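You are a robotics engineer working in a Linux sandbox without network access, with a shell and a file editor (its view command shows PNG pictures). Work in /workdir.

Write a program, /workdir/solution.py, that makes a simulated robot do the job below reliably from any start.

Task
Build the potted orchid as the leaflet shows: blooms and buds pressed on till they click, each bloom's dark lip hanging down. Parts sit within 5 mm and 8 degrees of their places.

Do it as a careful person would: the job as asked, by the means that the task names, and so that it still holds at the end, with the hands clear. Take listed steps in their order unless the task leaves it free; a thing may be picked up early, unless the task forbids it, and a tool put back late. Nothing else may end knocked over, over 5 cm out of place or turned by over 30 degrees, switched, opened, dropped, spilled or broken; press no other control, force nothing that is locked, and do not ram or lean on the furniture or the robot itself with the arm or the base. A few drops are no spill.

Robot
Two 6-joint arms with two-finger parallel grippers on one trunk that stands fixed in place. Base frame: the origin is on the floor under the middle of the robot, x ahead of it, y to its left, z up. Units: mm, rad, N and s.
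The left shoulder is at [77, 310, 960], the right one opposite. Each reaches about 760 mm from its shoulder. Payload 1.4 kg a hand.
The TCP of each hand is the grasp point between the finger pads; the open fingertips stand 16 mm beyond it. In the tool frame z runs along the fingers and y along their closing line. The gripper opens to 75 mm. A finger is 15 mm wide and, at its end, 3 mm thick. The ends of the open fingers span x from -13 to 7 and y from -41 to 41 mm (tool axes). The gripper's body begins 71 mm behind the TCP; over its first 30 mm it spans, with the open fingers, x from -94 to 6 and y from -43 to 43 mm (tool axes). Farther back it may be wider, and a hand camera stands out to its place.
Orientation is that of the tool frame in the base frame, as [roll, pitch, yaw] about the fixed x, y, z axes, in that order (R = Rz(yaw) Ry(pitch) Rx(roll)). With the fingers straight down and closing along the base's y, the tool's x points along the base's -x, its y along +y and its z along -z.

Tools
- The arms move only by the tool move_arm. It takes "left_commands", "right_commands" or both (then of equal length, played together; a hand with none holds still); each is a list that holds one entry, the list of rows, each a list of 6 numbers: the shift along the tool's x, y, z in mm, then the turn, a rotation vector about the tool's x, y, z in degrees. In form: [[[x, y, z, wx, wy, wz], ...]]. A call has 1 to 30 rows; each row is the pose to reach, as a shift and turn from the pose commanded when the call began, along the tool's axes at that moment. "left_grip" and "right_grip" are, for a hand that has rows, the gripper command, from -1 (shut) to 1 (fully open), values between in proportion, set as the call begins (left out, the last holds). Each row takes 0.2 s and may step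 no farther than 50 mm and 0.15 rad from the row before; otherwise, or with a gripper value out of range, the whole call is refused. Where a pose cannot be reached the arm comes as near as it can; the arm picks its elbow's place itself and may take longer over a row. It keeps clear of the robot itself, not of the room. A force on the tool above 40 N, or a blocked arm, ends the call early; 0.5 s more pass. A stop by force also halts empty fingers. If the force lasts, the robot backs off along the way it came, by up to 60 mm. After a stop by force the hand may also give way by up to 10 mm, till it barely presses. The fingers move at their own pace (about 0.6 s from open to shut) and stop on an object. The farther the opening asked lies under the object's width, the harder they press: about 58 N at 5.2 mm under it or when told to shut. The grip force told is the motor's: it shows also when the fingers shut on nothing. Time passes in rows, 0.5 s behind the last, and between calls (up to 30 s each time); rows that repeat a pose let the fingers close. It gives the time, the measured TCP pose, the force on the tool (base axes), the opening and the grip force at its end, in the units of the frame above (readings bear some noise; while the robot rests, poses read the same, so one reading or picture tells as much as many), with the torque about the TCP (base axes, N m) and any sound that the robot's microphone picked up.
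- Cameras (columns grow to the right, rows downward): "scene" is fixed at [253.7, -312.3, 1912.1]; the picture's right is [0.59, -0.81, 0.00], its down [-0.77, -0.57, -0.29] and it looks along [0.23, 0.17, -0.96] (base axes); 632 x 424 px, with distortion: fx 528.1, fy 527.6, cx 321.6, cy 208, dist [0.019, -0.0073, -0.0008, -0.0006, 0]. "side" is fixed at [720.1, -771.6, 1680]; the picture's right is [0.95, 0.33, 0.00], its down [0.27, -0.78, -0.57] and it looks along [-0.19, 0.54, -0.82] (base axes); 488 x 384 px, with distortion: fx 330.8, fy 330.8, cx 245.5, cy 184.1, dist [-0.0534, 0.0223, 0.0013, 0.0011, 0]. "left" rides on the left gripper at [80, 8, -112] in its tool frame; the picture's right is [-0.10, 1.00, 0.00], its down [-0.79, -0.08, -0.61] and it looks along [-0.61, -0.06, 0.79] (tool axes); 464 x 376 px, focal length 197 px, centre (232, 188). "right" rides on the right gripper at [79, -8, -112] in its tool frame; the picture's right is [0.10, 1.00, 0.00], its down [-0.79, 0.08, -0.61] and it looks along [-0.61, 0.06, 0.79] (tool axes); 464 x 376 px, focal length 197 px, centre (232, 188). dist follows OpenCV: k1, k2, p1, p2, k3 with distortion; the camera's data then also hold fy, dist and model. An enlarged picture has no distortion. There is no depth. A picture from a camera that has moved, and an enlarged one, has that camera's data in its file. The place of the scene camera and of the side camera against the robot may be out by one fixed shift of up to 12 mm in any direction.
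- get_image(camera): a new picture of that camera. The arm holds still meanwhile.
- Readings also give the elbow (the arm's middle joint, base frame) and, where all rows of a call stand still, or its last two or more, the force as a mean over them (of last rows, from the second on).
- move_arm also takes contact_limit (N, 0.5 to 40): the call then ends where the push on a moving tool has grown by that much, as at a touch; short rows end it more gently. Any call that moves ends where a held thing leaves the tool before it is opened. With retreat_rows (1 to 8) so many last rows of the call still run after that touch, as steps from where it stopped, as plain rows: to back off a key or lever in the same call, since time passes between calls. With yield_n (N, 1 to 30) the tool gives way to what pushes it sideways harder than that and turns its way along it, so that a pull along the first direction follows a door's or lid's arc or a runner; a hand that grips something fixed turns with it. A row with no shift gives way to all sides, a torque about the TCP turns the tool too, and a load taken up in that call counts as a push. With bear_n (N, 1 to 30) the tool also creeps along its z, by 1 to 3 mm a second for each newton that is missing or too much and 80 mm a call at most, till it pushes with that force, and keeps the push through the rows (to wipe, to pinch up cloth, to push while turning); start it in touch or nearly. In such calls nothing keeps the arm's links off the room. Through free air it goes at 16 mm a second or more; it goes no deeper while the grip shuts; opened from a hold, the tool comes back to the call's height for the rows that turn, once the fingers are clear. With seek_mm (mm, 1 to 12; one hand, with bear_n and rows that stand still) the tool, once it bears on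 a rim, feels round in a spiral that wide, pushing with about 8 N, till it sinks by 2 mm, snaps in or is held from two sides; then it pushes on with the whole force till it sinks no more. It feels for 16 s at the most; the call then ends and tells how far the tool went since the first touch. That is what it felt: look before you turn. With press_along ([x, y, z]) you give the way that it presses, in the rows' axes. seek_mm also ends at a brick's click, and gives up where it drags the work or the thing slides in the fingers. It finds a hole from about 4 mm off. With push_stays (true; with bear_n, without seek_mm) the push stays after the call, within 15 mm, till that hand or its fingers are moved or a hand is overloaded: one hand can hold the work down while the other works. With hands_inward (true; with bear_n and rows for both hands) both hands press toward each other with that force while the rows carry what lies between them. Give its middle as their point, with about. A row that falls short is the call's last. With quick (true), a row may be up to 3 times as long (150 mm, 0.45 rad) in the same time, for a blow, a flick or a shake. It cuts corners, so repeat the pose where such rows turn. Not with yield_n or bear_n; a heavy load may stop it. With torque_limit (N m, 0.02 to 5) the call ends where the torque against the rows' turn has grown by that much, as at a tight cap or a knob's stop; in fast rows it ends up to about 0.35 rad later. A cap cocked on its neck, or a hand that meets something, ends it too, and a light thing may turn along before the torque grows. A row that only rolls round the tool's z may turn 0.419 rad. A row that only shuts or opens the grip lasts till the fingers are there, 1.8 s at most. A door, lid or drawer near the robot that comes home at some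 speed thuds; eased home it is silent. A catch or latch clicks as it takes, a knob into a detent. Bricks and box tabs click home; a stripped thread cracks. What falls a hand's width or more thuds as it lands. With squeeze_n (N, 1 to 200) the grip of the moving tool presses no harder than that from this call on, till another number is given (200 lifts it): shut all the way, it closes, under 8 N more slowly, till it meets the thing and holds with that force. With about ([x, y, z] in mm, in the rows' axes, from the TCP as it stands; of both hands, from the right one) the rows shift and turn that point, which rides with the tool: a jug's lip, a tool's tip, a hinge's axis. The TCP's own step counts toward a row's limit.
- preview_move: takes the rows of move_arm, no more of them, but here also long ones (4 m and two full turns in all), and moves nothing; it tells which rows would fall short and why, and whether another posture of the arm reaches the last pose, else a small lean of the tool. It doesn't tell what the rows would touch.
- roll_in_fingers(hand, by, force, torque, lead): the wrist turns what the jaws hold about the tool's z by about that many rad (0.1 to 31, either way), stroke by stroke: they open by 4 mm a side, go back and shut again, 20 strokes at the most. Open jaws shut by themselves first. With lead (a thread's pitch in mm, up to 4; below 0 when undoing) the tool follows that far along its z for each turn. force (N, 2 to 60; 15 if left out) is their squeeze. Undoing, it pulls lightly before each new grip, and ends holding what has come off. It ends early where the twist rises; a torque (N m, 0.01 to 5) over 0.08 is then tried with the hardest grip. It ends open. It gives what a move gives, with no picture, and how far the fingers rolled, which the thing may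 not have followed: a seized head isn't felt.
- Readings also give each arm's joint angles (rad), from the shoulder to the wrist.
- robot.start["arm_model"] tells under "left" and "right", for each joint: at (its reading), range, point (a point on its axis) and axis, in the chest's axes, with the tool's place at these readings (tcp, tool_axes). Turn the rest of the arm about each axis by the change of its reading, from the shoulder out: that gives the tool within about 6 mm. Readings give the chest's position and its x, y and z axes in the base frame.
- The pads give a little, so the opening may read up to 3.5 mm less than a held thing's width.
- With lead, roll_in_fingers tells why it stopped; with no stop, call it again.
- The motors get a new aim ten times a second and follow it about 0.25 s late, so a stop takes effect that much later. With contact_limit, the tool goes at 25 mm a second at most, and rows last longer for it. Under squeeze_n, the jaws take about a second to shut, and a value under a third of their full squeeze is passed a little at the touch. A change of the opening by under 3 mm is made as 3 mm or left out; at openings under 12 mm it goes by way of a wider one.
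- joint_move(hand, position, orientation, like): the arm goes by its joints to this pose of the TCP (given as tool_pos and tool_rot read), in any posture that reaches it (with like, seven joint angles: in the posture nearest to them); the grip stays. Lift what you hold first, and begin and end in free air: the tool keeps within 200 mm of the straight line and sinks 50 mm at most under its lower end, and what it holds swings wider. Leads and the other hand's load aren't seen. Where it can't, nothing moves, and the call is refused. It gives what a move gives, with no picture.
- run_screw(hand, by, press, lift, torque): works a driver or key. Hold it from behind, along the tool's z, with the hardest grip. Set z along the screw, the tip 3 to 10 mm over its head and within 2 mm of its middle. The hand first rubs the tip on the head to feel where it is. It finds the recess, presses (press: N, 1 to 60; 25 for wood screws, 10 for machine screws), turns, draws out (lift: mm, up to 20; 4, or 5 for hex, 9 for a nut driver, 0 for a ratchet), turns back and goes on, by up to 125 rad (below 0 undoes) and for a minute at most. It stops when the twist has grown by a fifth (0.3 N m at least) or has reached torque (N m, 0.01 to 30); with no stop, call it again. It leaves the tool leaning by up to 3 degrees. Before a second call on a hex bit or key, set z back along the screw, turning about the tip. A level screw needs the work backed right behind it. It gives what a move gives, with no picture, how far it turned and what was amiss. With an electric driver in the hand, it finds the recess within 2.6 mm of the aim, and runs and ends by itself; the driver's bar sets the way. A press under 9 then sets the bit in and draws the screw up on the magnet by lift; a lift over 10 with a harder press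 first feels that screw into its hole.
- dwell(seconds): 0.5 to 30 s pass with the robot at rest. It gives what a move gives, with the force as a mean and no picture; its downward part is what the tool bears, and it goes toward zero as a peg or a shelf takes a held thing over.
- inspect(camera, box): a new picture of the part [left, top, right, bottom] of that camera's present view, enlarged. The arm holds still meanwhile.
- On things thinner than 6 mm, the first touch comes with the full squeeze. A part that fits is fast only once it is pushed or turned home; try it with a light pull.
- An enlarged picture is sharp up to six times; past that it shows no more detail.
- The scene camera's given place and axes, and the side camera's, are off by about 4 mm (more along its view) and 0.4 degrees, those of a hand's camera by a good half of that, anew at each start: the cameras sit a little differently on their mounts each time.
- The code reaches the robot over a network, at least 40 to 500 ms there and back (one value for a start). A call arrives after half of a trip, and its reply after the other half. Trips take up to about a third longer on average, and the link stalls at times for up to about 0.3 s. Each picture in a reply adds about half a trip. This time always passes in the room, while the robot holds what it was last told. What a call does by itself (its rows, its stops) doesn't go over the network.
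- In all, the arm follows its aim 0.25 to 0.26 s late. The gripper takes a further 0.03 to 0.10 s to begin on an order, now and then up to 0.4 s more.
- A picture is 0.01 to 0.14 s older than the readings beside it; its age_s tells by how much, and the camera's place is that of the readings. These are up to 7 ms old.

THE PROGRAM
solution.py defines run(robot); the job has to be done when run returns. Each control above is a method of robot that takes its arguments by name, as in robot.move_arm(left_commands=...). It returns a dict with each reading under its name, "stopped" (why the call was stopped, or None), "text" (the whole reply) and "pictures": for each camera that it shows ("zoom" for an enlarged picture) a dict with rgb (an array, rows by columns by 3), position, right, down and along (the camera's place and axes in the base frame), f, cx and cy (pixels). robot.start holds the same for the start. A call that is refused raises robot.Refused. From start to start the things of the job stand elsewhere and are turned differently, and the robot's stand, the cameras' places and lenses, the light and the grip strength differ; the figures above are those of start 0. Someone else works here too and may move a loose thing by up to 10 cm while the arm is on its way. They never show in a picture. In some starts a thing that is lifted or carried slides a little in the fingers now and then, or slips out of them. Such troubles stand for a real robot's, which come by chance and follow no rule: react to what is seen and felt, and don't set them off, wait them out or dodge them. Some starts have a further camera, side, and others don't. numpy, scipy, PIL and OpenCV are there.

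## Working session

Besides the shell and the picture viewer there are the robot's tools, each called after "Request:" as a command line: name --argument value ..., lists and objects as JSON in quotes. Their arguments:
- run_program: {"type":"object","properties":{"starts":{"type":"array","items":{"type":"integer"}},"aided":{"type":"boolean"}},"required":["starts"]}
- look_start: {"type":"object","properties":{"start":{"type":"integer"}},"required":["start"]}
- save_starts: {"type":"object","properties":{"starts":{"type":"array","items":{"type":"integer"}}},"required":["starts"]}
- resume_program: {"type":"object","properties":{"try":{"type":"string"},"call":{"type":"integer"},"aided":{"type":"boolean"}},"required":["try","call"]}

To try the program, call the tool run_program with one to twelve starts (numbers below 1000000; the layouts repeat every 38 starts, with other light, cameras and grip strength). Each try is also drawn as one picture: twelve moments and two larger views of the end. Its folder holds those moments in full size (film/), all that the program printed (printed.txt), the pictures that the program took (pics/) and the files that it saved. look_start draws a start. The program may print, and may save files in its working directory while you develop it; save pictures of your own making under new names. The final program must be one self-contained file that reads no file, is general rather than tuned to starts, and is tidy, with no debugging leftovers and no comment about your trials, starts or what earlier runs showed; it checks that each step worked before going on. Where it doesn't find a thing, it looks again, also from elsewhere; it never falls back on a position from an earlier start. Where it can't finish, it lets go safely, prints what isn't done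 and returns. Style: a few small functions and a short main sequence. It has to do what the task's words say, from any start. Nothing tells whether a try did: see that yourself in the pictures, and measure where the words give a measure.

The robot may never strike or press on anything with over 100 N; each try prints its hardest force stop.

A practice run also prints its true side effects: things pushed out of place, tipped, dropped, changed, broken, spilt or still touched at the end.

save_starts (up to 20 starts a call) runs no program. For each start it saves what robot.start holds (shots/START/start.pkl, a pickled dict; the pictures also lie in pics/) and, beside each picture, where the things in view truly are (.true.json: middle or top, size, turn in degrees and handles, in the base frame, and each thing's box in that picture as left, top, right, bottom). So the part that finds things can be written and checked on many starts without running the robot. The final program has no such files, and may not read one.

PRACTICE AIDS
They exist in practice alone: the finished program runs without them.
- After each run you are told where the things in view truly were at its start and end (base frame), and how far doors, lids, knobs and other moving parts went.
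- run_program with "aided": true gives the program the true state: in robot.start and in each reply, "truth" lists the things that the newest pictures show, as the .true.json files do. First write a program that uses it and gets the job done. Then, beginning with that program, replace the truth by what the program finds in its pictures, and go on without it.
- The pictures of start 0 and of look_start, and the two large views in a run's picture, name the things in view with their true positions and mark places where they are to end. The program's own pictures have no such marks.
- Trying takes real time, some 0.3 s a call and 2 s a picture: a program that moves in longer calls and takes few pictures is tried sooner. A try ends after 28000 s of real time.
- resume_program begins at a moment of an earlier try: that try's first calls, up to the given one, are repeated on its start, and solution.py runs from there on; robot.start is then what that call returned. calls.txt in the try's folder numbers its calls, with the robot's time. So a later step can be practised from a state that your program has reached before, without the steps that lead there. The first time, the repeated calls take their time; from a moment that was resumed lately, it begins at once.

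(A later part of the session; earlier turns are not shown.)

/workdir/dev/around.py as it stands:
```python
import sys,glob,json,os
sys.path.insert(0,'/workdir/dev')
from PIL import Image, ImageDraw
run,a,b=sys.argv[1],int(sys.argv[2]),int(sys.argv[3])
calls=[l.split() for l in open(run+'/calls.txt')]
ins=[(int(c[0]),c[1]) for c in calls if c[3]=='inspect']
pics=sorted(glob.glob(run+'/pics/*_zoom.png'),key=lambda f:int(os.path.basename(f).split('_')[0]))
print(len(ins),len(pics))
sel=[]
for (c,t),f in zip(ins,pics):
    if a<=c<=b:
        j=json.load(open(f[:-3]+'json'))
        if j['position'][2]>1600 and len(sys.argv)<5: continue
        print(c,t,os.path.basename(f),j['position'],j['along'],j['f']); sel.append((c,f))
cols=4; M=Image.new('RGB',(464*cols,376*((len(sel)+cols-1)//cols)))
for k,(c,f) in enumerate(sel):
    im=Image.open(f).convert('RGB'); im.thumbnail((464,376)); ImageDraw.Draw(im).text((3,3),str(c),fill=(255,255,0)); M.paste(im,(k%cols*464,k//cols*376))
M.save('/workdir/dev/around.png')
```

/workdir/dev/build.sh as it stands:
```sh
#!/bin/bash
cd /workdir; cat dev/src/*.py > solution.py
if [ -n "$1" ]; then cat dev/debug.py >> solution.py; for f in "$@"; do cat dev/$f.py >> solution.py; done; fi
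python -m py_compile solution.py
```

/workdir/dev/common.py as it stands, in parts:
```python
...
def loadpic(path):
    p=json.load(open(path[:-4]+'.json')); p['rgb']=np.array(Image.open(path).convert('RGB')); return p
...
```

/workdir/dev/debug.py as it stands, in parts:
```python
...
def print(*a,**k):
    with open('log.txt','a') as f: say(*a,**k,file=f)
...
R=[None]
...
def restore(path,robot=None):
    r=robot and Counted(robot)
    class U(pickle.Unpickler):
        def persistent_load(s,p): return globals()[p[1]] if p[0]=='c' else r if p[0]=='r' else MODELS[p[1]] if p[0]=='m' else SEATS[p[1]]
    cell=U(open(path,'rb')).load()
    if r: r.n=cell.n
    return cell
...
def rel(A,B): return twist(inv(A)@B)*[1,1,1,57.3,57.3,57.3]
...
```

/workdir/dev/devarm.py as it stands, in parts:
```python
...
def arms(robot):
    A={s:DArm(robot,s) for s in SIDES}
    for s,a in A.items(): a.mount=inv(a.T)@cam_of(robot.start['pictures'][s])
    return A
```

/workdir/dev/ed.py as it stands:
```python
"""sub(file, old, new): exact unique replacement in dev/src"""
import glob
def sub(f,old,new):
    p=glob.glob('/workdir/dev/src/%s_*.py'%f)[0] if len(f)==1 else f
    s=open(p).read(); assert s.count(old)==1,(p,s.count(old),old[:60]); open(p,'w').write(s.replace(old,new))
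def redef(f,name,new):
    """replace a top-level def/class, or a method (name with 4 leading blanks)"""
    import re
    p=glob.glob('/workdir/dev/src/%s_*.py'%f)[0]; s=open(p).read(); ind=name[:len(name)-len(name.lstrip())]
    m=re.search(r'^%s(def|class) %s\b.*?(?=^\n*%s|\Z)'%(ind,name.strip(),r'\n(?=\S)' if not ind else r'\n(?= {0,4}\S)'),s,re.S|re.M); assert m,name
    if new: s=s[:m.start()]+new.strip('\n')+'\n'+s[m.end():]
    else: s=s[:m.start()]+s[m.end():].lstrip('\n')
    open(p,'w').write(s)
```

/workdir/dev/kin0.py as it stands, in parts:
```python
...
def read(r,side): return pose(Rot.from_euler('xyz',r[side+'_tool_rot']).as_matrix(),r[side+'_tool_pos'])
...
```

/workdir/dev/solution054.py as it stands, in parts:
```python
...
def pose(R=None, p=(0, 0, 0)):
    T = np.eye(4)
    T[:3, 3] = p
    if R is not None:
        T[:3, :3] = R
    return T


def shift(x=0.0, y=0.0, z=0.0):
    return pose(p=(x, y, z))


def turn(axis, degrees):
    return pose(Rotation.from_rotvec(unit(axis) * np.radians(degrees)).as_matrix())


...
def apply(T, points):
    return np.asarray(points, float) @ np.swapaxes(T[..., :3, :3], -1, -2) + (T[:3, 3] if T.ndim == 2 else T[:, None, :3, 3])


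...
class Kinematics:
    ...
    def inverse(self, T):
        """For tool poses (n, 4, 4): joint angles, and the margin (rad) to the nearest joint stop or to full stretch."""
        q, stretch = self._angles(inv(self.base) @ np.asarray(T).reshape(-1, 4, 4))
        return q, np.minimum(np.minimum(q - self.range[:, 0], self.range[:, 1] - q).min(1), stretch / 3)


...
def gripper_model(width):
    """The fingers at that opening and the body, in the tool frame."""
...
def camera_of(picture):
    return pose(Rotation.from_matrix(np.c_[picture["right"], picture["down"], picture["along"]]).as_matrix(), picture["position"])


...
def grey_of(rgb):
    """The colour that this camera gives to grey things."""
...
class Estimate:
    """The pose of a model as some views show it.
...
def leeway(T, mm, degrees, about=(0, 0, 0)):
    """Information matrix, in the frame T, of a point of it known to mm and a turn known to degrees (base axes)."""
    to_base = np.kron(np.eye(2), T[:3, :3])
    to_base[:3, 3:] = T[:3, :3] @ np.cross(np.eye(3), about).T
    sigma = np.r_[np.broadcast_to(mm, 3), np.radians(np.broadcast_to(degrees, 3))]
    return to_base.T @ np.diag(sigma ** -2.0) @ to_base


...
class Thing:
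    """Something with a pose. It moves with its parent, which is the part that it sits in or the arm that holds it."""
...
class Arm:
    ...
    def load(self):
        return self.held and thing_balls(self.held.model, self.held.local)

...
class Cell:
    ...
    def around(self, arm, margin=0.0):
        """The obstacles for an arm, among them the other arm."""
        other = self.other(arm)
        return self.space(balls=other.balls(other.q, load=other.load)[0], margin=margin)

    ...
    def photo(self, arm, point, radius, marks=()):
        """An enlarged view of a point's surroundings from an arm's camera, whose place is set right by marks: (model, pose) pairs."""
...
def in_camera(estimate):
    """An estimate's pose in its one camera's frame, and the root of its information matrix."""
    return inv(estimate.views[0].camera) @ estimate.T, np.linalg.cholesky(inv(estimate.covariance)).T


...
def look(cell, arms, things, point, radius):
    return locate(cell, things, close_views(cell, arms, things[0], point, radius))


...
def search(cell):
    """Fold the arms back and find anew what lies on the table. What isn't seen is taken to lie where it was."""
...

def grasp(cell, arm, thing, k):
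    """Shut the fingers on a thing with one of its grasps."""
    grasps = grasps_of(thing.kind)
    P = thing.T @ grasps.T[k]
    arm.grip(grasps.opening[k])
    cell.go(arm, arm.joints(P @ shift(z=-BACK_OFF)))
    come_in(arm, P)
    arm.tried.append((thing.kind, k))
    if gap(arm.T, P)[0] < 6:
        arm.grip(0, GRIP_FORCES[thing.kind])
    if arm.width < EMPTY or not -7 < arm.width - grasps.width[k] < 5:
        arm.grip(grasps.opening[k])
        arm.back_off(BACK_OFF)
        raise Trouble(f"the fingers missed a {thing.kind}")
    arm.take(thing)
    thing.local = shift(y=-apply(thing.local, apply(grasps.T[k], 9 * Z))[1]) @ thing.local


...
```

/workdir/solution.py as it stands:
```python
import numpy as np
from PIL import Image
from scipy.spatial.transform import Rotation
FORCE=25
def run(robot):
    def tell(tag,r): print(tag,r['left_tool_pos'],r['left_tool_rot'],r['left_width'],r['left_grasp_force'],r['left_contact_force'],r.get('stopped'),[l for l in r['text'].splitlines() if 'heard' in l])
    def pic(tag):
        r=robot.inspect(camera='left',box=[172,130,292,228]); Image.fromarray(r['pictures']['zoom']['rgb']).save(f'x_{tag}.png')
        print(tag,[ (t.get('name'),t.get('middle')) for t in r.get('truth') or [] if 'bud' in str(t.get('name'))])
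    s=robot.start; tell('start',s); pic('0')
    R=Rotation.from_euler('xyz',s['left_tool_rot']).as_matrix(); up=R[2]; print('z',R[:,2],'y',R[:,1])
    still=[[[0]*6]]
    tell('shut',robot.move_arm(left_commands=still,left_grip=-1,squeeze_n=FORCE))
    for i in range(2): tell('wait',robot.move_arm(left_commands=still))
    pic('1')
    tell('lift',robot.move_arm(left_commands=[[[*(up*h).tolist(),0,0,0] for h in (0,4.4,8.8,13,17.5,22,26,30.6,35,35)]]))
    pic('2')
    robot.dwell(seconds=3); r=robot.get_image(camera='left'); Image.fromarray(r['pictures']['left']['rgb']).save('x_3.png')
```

View /workdir/dev/around.png

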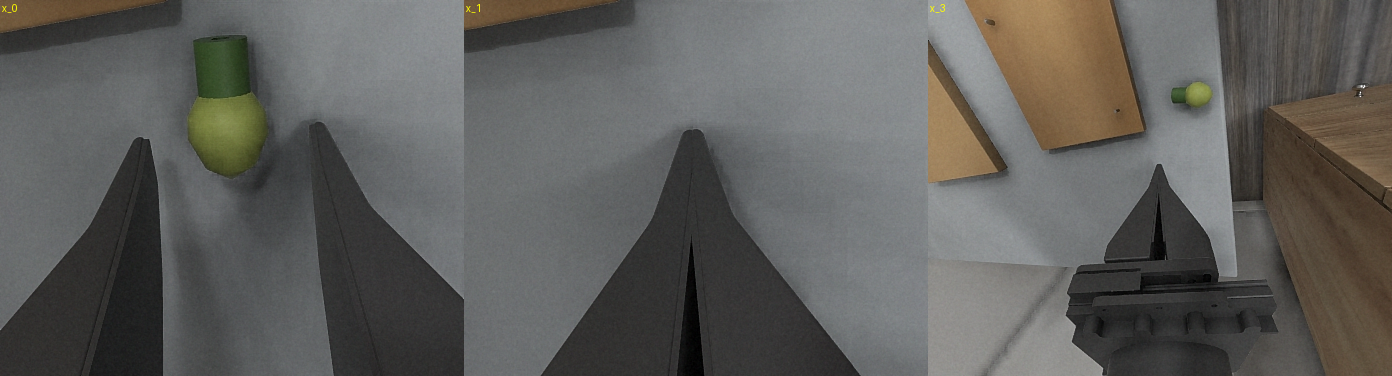

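```bash
cd /workdir; export OMP_NUM_THREADS=1 OPENBLAS_NUM_THREADS=1
cat > dev/budout.py <<'EOF'
import glob,re,numpy as np
from scipy.spatial.transform import Rotation
V=lambda s:np.array(s.split(),float); outs=[]
for f in sorted(glob.glob('runs/04[6-9]*/log.txt')+glob.glob('runs/05[0-3]*/log.txt')):
    L=open(f).read().split('\n')
    for i,l in enumerate(L):
        m=re.search(r'take \w+ bud tcp in thing \[(.*?)\] z \[(.*?)\] y \[(.*?)\]',l)
        if m:
            w=float(L[i-1].split('width')[-1]) if 'width' in L[i-1] else 14.4
            c=next((re.search(r'locate True bud \S+ \[(.*?)\]',x) for x in L[i:i+6] if 'locate' in x),None)
            if not c: continue
            p,z,y=map(V,m.groups()); R=np.c_[np.cross(y,z),y,z]; d=V(c.group(1))
            site=np.array([0,0,np.interp(w+1,(10,15.4,27),(7,17,13.5))]); s=Rotation.from_rotvec(d[3:]/57.3).apply(site)+d[:3]
            t=R.T@(s-p); outs.append((t@[.79,0,.61],*t))
outs=np.array(sorted(outs)); np.set_printoptions(precision=1,suppress=True); print(len(outs),np.percentile(outs[:,0],[5,50,90])); print(outs[-10:])
EOF
python dev/budout.py; ls runs/055_start205/pics | tail -8; sed -n 1,30p dev/common.py | cut -c1-200
```

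```text
123 [ 5.6  8.1 10.3]
[[10.6  6.2  2.   9.3]
 [10.8  5.4  0.1 10.7]
 [10.8  4.3 -5.  12.1]
 [10.9  5.3 -0.  11. ]
 [11.1  4.4 -2.3 12.6]
 [11.1  5.3  2.7 11.3]
 [11.4  5.1 -1.4 12.1]
 [11.6  5.1  0.5 12.3]
 [11.8  6.1 -0.8 11.5]
 [12.3  5.6  0.2 12.9]]
1486_zoom.json
1486_zoom.png
1490_zoom.json
1490_zoom.png
1492_zoom.json
1492_zoom.png
1494_left.json
1494_left.png
import glob,pickle,json,sys,time
for f in sorted(glob.glob('/workdir/dev/src/*.py')): exec(compile(open(f).read(),f,'exec'))
exec(open('/workdir/dev/debug.py').read()); print=say
from PIL import Image
np.set_printoptions(precision=2,suppress=True,linewidth=200)
def loadpic(path):
    p=json.load(open(path[:-4]+'.json')); p['rgb']=np.array(Image.open(path).convert('RGB')); return p
def draw(view,model,T,img=None,col=(255,255,0),up=1):
    if img is None: img=np.clip(view.rgb*170,0,255).astype(np.uint8).copy(); img=cv2.resize(img,None,fx=up,fy=up,interpolation=cv2.INTER_CUBIC)
    a,n,c=outline(view,model,T,3)
    if len(a):
      for p in view.project(apply(T,a)):
        x,y=np.round((p+.5)*up-.5).astype(int)
        if 0<=x<img.shape[1] and 0<=y<img.shape[0]: img[y,x]=col
    return img
def sheet(imgs,out,cols=4,scale=1):
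    if scale!=1: imgs=[cv2.resize(i,None,fx=scale,fy=scale,interpolation=cv2.INTER_AREA) for i in imgs]
    h=max(i.shape[0] for i in imgs);w=max(i.shape[1] for i in imgs); rows=(len(imgs)+cols-1)//cols
    M=np.zeros((h*rows,w*cols,3),np.uint8)
    for k,i in enumerate(imgs): M[(k//cols)*h:(k//cols)*h+i.shape[0],(k%cols)*w:(k%cols)*w+i.shape[1]]=i
    Image.fromarray(M).save(out)
def label(img,t):
    cv2.putText(img,str(t),(3,14),cv2.FONT_HERSHEY_SIMPLEX,0.5,(255,255,0),1); return img
def greywhite(rgb):
    x=rgb.reshape(-1,3).astype(float); s=x.sum(1); k=(s>np.percentile(s,50))&((x.max(1)-x.min(1))<0.25*x.max(1))
    return np.median(x[k],0) if k.sum()>50 else np.full(3,130.)
def bundle(make,params,obs,sig,rounds=(6,4,3,3),spreads=None,verbose=True):
    """obs: list of dict(views=[...],T=pose,spread=info,prior=pose). Refines shape params and the poses."""
    params=np.array(params,float); p0=params.copy(); n=len(params)
    for reach in rounds:
```

```bash
cd /workdir; export OMP_NUM_THREADS=1 OPENBLAS_NUM_THREADS=1
cat > dev/e87.py <<'EOF'
import sys; sys.path.insert(0,'/workdir/dev')
from ed import *
sub('j', '''def grasp(cell, arm, thing, k):
''', '''def well_between(cell, arm, bud, width):
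    """Whether a look shows a bud, where it has that width, well between the open fingers; their very tips would squeeze it out."""
    known, site = bud.local, np.interp(width, (10, 15.4, 27), (7, 17, 13.5)) * Z
    look(cell, [arm], [bud], apply(arm.T, 9 * Z), 32)
    outward, bud.local = -apply(inv(arm.T) @ bud.T, site) @ arm.mount[:3, 1], known
    return outward < 12


def grasp(cell, arm, thing, k):
''')
sub('j', "    if gap(arm.T, P)[0] < 6:\n", '    if gap(arm.T, P)[0] < 6 and (thing.kind != "bud" or well_between(cell, arm, thing, grasps.width[k])):\n')
EOF
python dev/e87.py; sed -n '/^class Thing/,/^def /p' dev/src/*.py | head -50
cat > dev/t50.py <<'EOF'
exec(open('/workdir/dev/common.py').read())
cell=restore('/workdir/runs/048_start32/c_build_step11.pkl'); arm=cell.arms[0]
pic=loadpic('/workdir/runs/055_start205/pics/1486_zoom.png'); p0=loadpic('/workdir/runs/054_start205/pics/000_left.png')
class Rb:
    def inspect(s,**k): return {'pictures':{'zoom':pic}}
cell.robot=Rb(); cell.whites['left']=grey_of(p0['rgb'])
T=pose(Rotation.from_euler('xyz',[-2.962,-0.199,-1.707]).as_matrix(),[408.2,494.9,758.3])
arm.mount=arm.given_mount=inv(T)@camera_of(pic); arm.width=30.9; arm.read=arm.nominal.inverse(T)[0][0]
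view=cell.photo(arm,apply(arm.T,-5*Z),30); view.rgb=view.rgb/np.percentile(view.rgb,90,axis=(0,1)).astype(np.float32); view.doubt=view.doubt/4; view.depth[:]=FAR
e,=fit([Estimate(gripper_model(arm.width),arm.T,leeway(arm.T,4,1),[view])],(24,16,10,6,4,3)); print('fingers',e.share,rel(arm.T,e.T))
arm.mount=inv(in_camera(e)[0])
for depth in 11.5,7:
    bud=Thing('bud',arm.T@shift(1.5,0,depth)@turn(Y,-90)@shift(z=-17)); cell.things=[cell.pot,bud]; B=bud.T
    print(well_between(cell,arm,bud,15.4),np.allclose(B,bud.T))
    print(look(cell,[arm],[bud],apply(arm.T,9*Z),32),apply(inv(arm.T)@bud.T,17*Z),-apply(inv(arm.T)@bud.T,17*Z)@arm.mount[:3,1])
EOF
timeout 120 python dev/t50.py; python dev/around.py runs/054_start201 0 1 2>&1 | head -1
```

```text
class Thing:
    """Something with a pose. It moves with its parent, which is the part that it sits in or the arm that holds it."""

    def __init__(self, kind, local, parent=None):
        self.kind, self.model, self.local, self.parent, self.clicked = kind, MODELS[kind], local, parent, False

    @property
    def T(self):
        return self.parent.T @ self.local if self.parent else self.local

    @T.setter
    def T(self, T):
        self.local = inv(self.parent.T) @ T if self.parent else T

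    def attach(self, parent):
        T, self.parent = self.T, parent
        self.T = T

    @property
    def loose(self):
        return self.kind in RESTS and self.parent is None

    @property
    def middle(self):
        return apply(self.T, self.model.middle)

    @property
    def skin(self):
        return apply(self.T, self.model.skin(self.model.spacing))


def level(up, yaw=0.0):
fingers 0.9321266968325792 [-0.39 -0.44 -0.39  0.    0.31 -0.11]
False True
True [ 7.47  0.02 13.38] 14.108632020611628
False True
True [ 7.37 -0.05 13.81] 14.288074836374914
548 548
```

```bash
cd /workdir; cat > dev/before.py <<'EOF'
import sys,glob,json,os
from PIL import Image, ImageDraw
run,lo=sys.argv[1],int(sys.argv[2])
calls=[l.split() for l in open(run+'/calls.txt')]
ins=[int(c[0]) for c in calls if c[3]=='inspect']
pics=sorted(glob.glob(run+'/pics/*_zoom.png'),key=lambda f:int(os.path.basename(f).split('_')[0]))
J=[json.load(open(f[:-3]+'json')) for f in pics]; scene=[j['position'][2]>1600 for j in J]; sel=[]
for i in range(2,len(pics)):
    if scene[i] and not scene[i-1] and ins[i]>lo:
        for k in i-2,i-1:
            j=J[k]; t=(752-j['position'][2])/j['along'][2]
            print(ins[k],j['position'],[round(p+t*a) for p,a in zip(j['position'],j['along'])]); sel.append((ins[k],pics[k]))
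        print('   ',[round(float(calls[c][1])-float(calls[c-1][1]),1) for c in range(ins[i-1],ins[i]-1)])
cols=6; W,H=310,250; M=Image.new('RGB',(W*cols,H*((len(sel)+cols-1)//cols)))
for k,(c,f) in enumerate(sel):
    im=Image.open(f).convert('RGB'); im.thumbnail((W,H)); ImageDraw.Draw(im).text((3,3),str(c),fill=(255,255,0)); M.paste(im,(k%cols*W,k//cols*H))
M.save('/workdir/dev/around.png')
EOF
python dev/before.py runs/054_start201 450
```

```text
492 [348.6, 531.1, 909.3] [637, 368, 752]
494 [464.0, 454.4, 958.1] [462, 461, 752]
    [1.2, 1.6, 2.4, 2.4, 2.4, 2.0, 1.0, 0.8, 2.2, 6.4, 6.1]
570 [355.0, 507.4, 964.0] [545, 543, 752]
572 [427.4, 617.6, 947.1] [469, 479, 752]
    [1.9, 1.6, 2.4, 2.4, 2.4, 2.0, 1.0, 0.9, 0.8, 2.2, 6.3, 6.0]
803 [432.1, 351.5, 954.9] [635, 398, 752]
805 [558.2, 275.8, 938.6] [526, 430, 752]
    [1.5, 1.6, 2.4, 2.5, 2.4, 1.9, 1.0, 1.1, 0.8, 2.2, 6.6, 3.9, 3.7]
998 [439.6, 423.9, 943.1] [415, 675, 752]
1000 [320.1, 507.0, 914.6] [506, 605, 752]
    [1.5, 1.6, 2.5, 2.4, 2.3, 2.0, 1.0, 0.8, 2.1, 5.7, 5.0, 4.6]
1098 [333.1, -175.0, 828.8] [153, -270, 752]
1101 [372.9, 255.3, 918.9] [481, 303, 752]
    [3.1, 0.9, 1.0, 1.0, 2.2, 6.0]
1259 [328.1, 477.2, 975.0] [528, 572, 752]
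1261 [455.5, 414.0, 976.8] [427, 567, 752]
    [1.3, 2.2, 2.2, 2.3, 2.2, 2.0, 0.9, 1.0, 0.8, 2.3, 6.4]
```

View /workdir/dev/around.png

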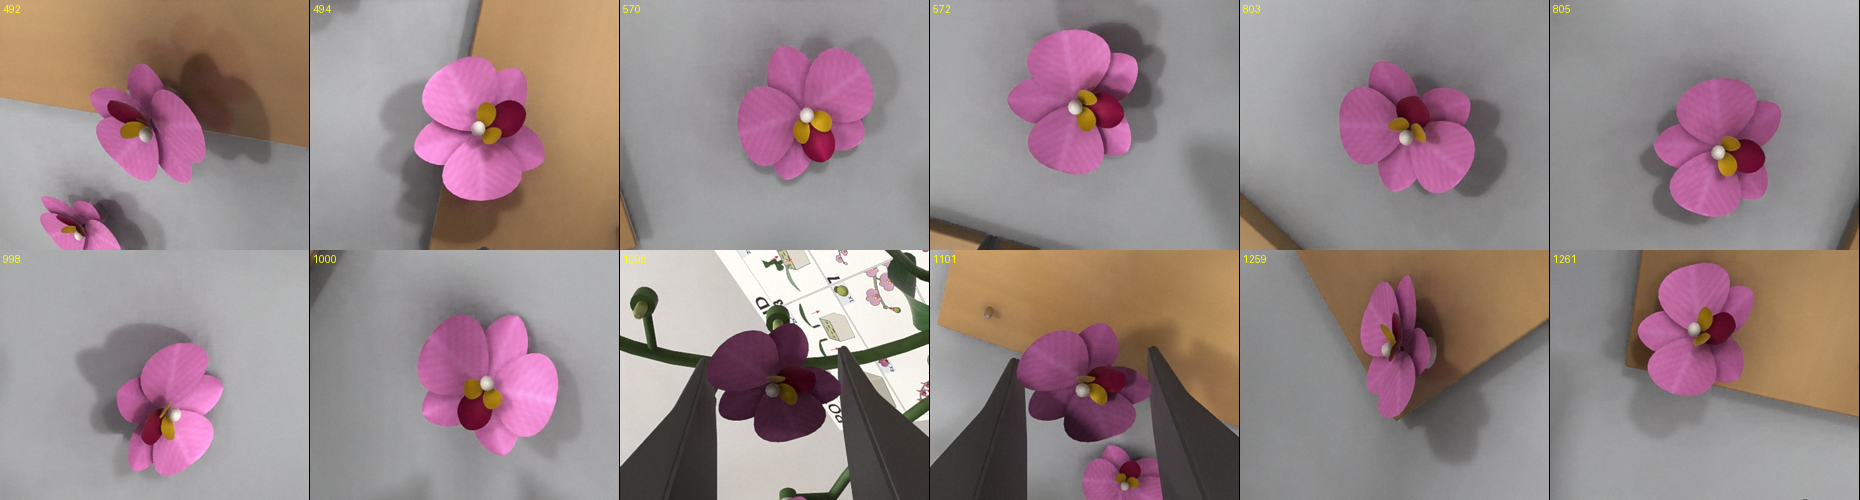

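```bash
cd /workdir; export OMP_NUM_THREADS=1 OPENBLAS_NUM_THREADS=1; timeout 200 python dev/smoke.py 1 2>&1 | grep -v "unused local"; dev/build.sh; rm -rf dev/src056; cp -r dev/src dev/src056; cp solution.py dev/solution056.py; head -32 solution.py; grep -n -i -E "(#|\"\"\").*(start [0-9]|run [0-9]|earlier|debug|layout|todo)" solution.py; grep -c "" solution.py; awk 'length>155' solution.py | wc -l; diff dev/solution054.py solution.py
```

```text
undefined set() unused {'leaf_model', 'spike_model', 'run'}
1 True
5 True
6 True
11 True
12 True
import contextlib
import copy
import functools
import itertools

import cv2
import numpy as np
from scipy.interpolate import PchipInterpolator
from scipy.linalg import block_diag
from scipy.optimize import least_squares
from scipy.spatial import ConvexHull, cKDTree
from scipy.spatial.transform import Rotation

X, Y, Z = np.eye(3)
SIDES = ("left", "right")


# ---------------------------------------------------------------- geometry

def unit(v):
    v = np.asarray(v, float)
    return v / (np.linalg.norm(v, axis=-1, keepdims=True) + 1e-12)


def pose(R=None, p=(0, 0, 0)):
    T = np.eye(4)
    T[:3, 3] = p
    if R is not None:
        T[:3, :3] = R
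    return T


2967
2
2307a2308,2315
> def well_between(cell, arm, bud, width):
>     """Whether a look shows a bud, where it has that width, well between the open fingers; their very tips would squeeze it out."""
>     known, site = bud.local, np.interp(width, (10, 15.4, 27), (7, 17, 13.5)) * Z
>     look(cell, [arm], [bud], apply(arm.T, 9 * Z), 32)
>     outward, bud.local = -apply(inv(arm.T) @ bud.T, site) @ arm.mount[:3, 1], known
>     return outward < 12
> 
> 
2316c2324
<     if gap(arm.T, P)[0] < 6:
---
>     if gap(arm.T, P)[0] < 6 and (thing.kind != "bud" or well_between(cell, arm, thing, grasps.width[k])):
```

```bash
cd /workdir; python - <<'EOF'
p='dev/src/a_geom.py'; s=open(p).read()
open(p,'w').write('''"""Build the potted orchid.

The scene camera finds the parts, and both arms are calibrated on the pot, which is then slid to where both hands reach it.
Each part goes in in the leaflet's order: one hand holds it while the other's camera watches, and blooms and buds are pinched
on till they click. A step that goes wrong is begun afresh after a new look.
"""
'''+s)
EOF
dev/build.sh; cp solution.py dev/solution056.py; cp dev/src/a_geom.py dev/src056/; head -9 solution.py
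```

```text
"""Build the potted orchid.

The scene camera finds the parts, and both arms are calibrated on the pot, which is then slid to where both hands reach it.
Each part goes in in the leaflet's order: one hand holds it while the other's camera watches, and blooms and buds are pinched
on till they click. A step that goes wrong is begun afresh after a new look.
"""
import contextlib
import copy
import functools
```

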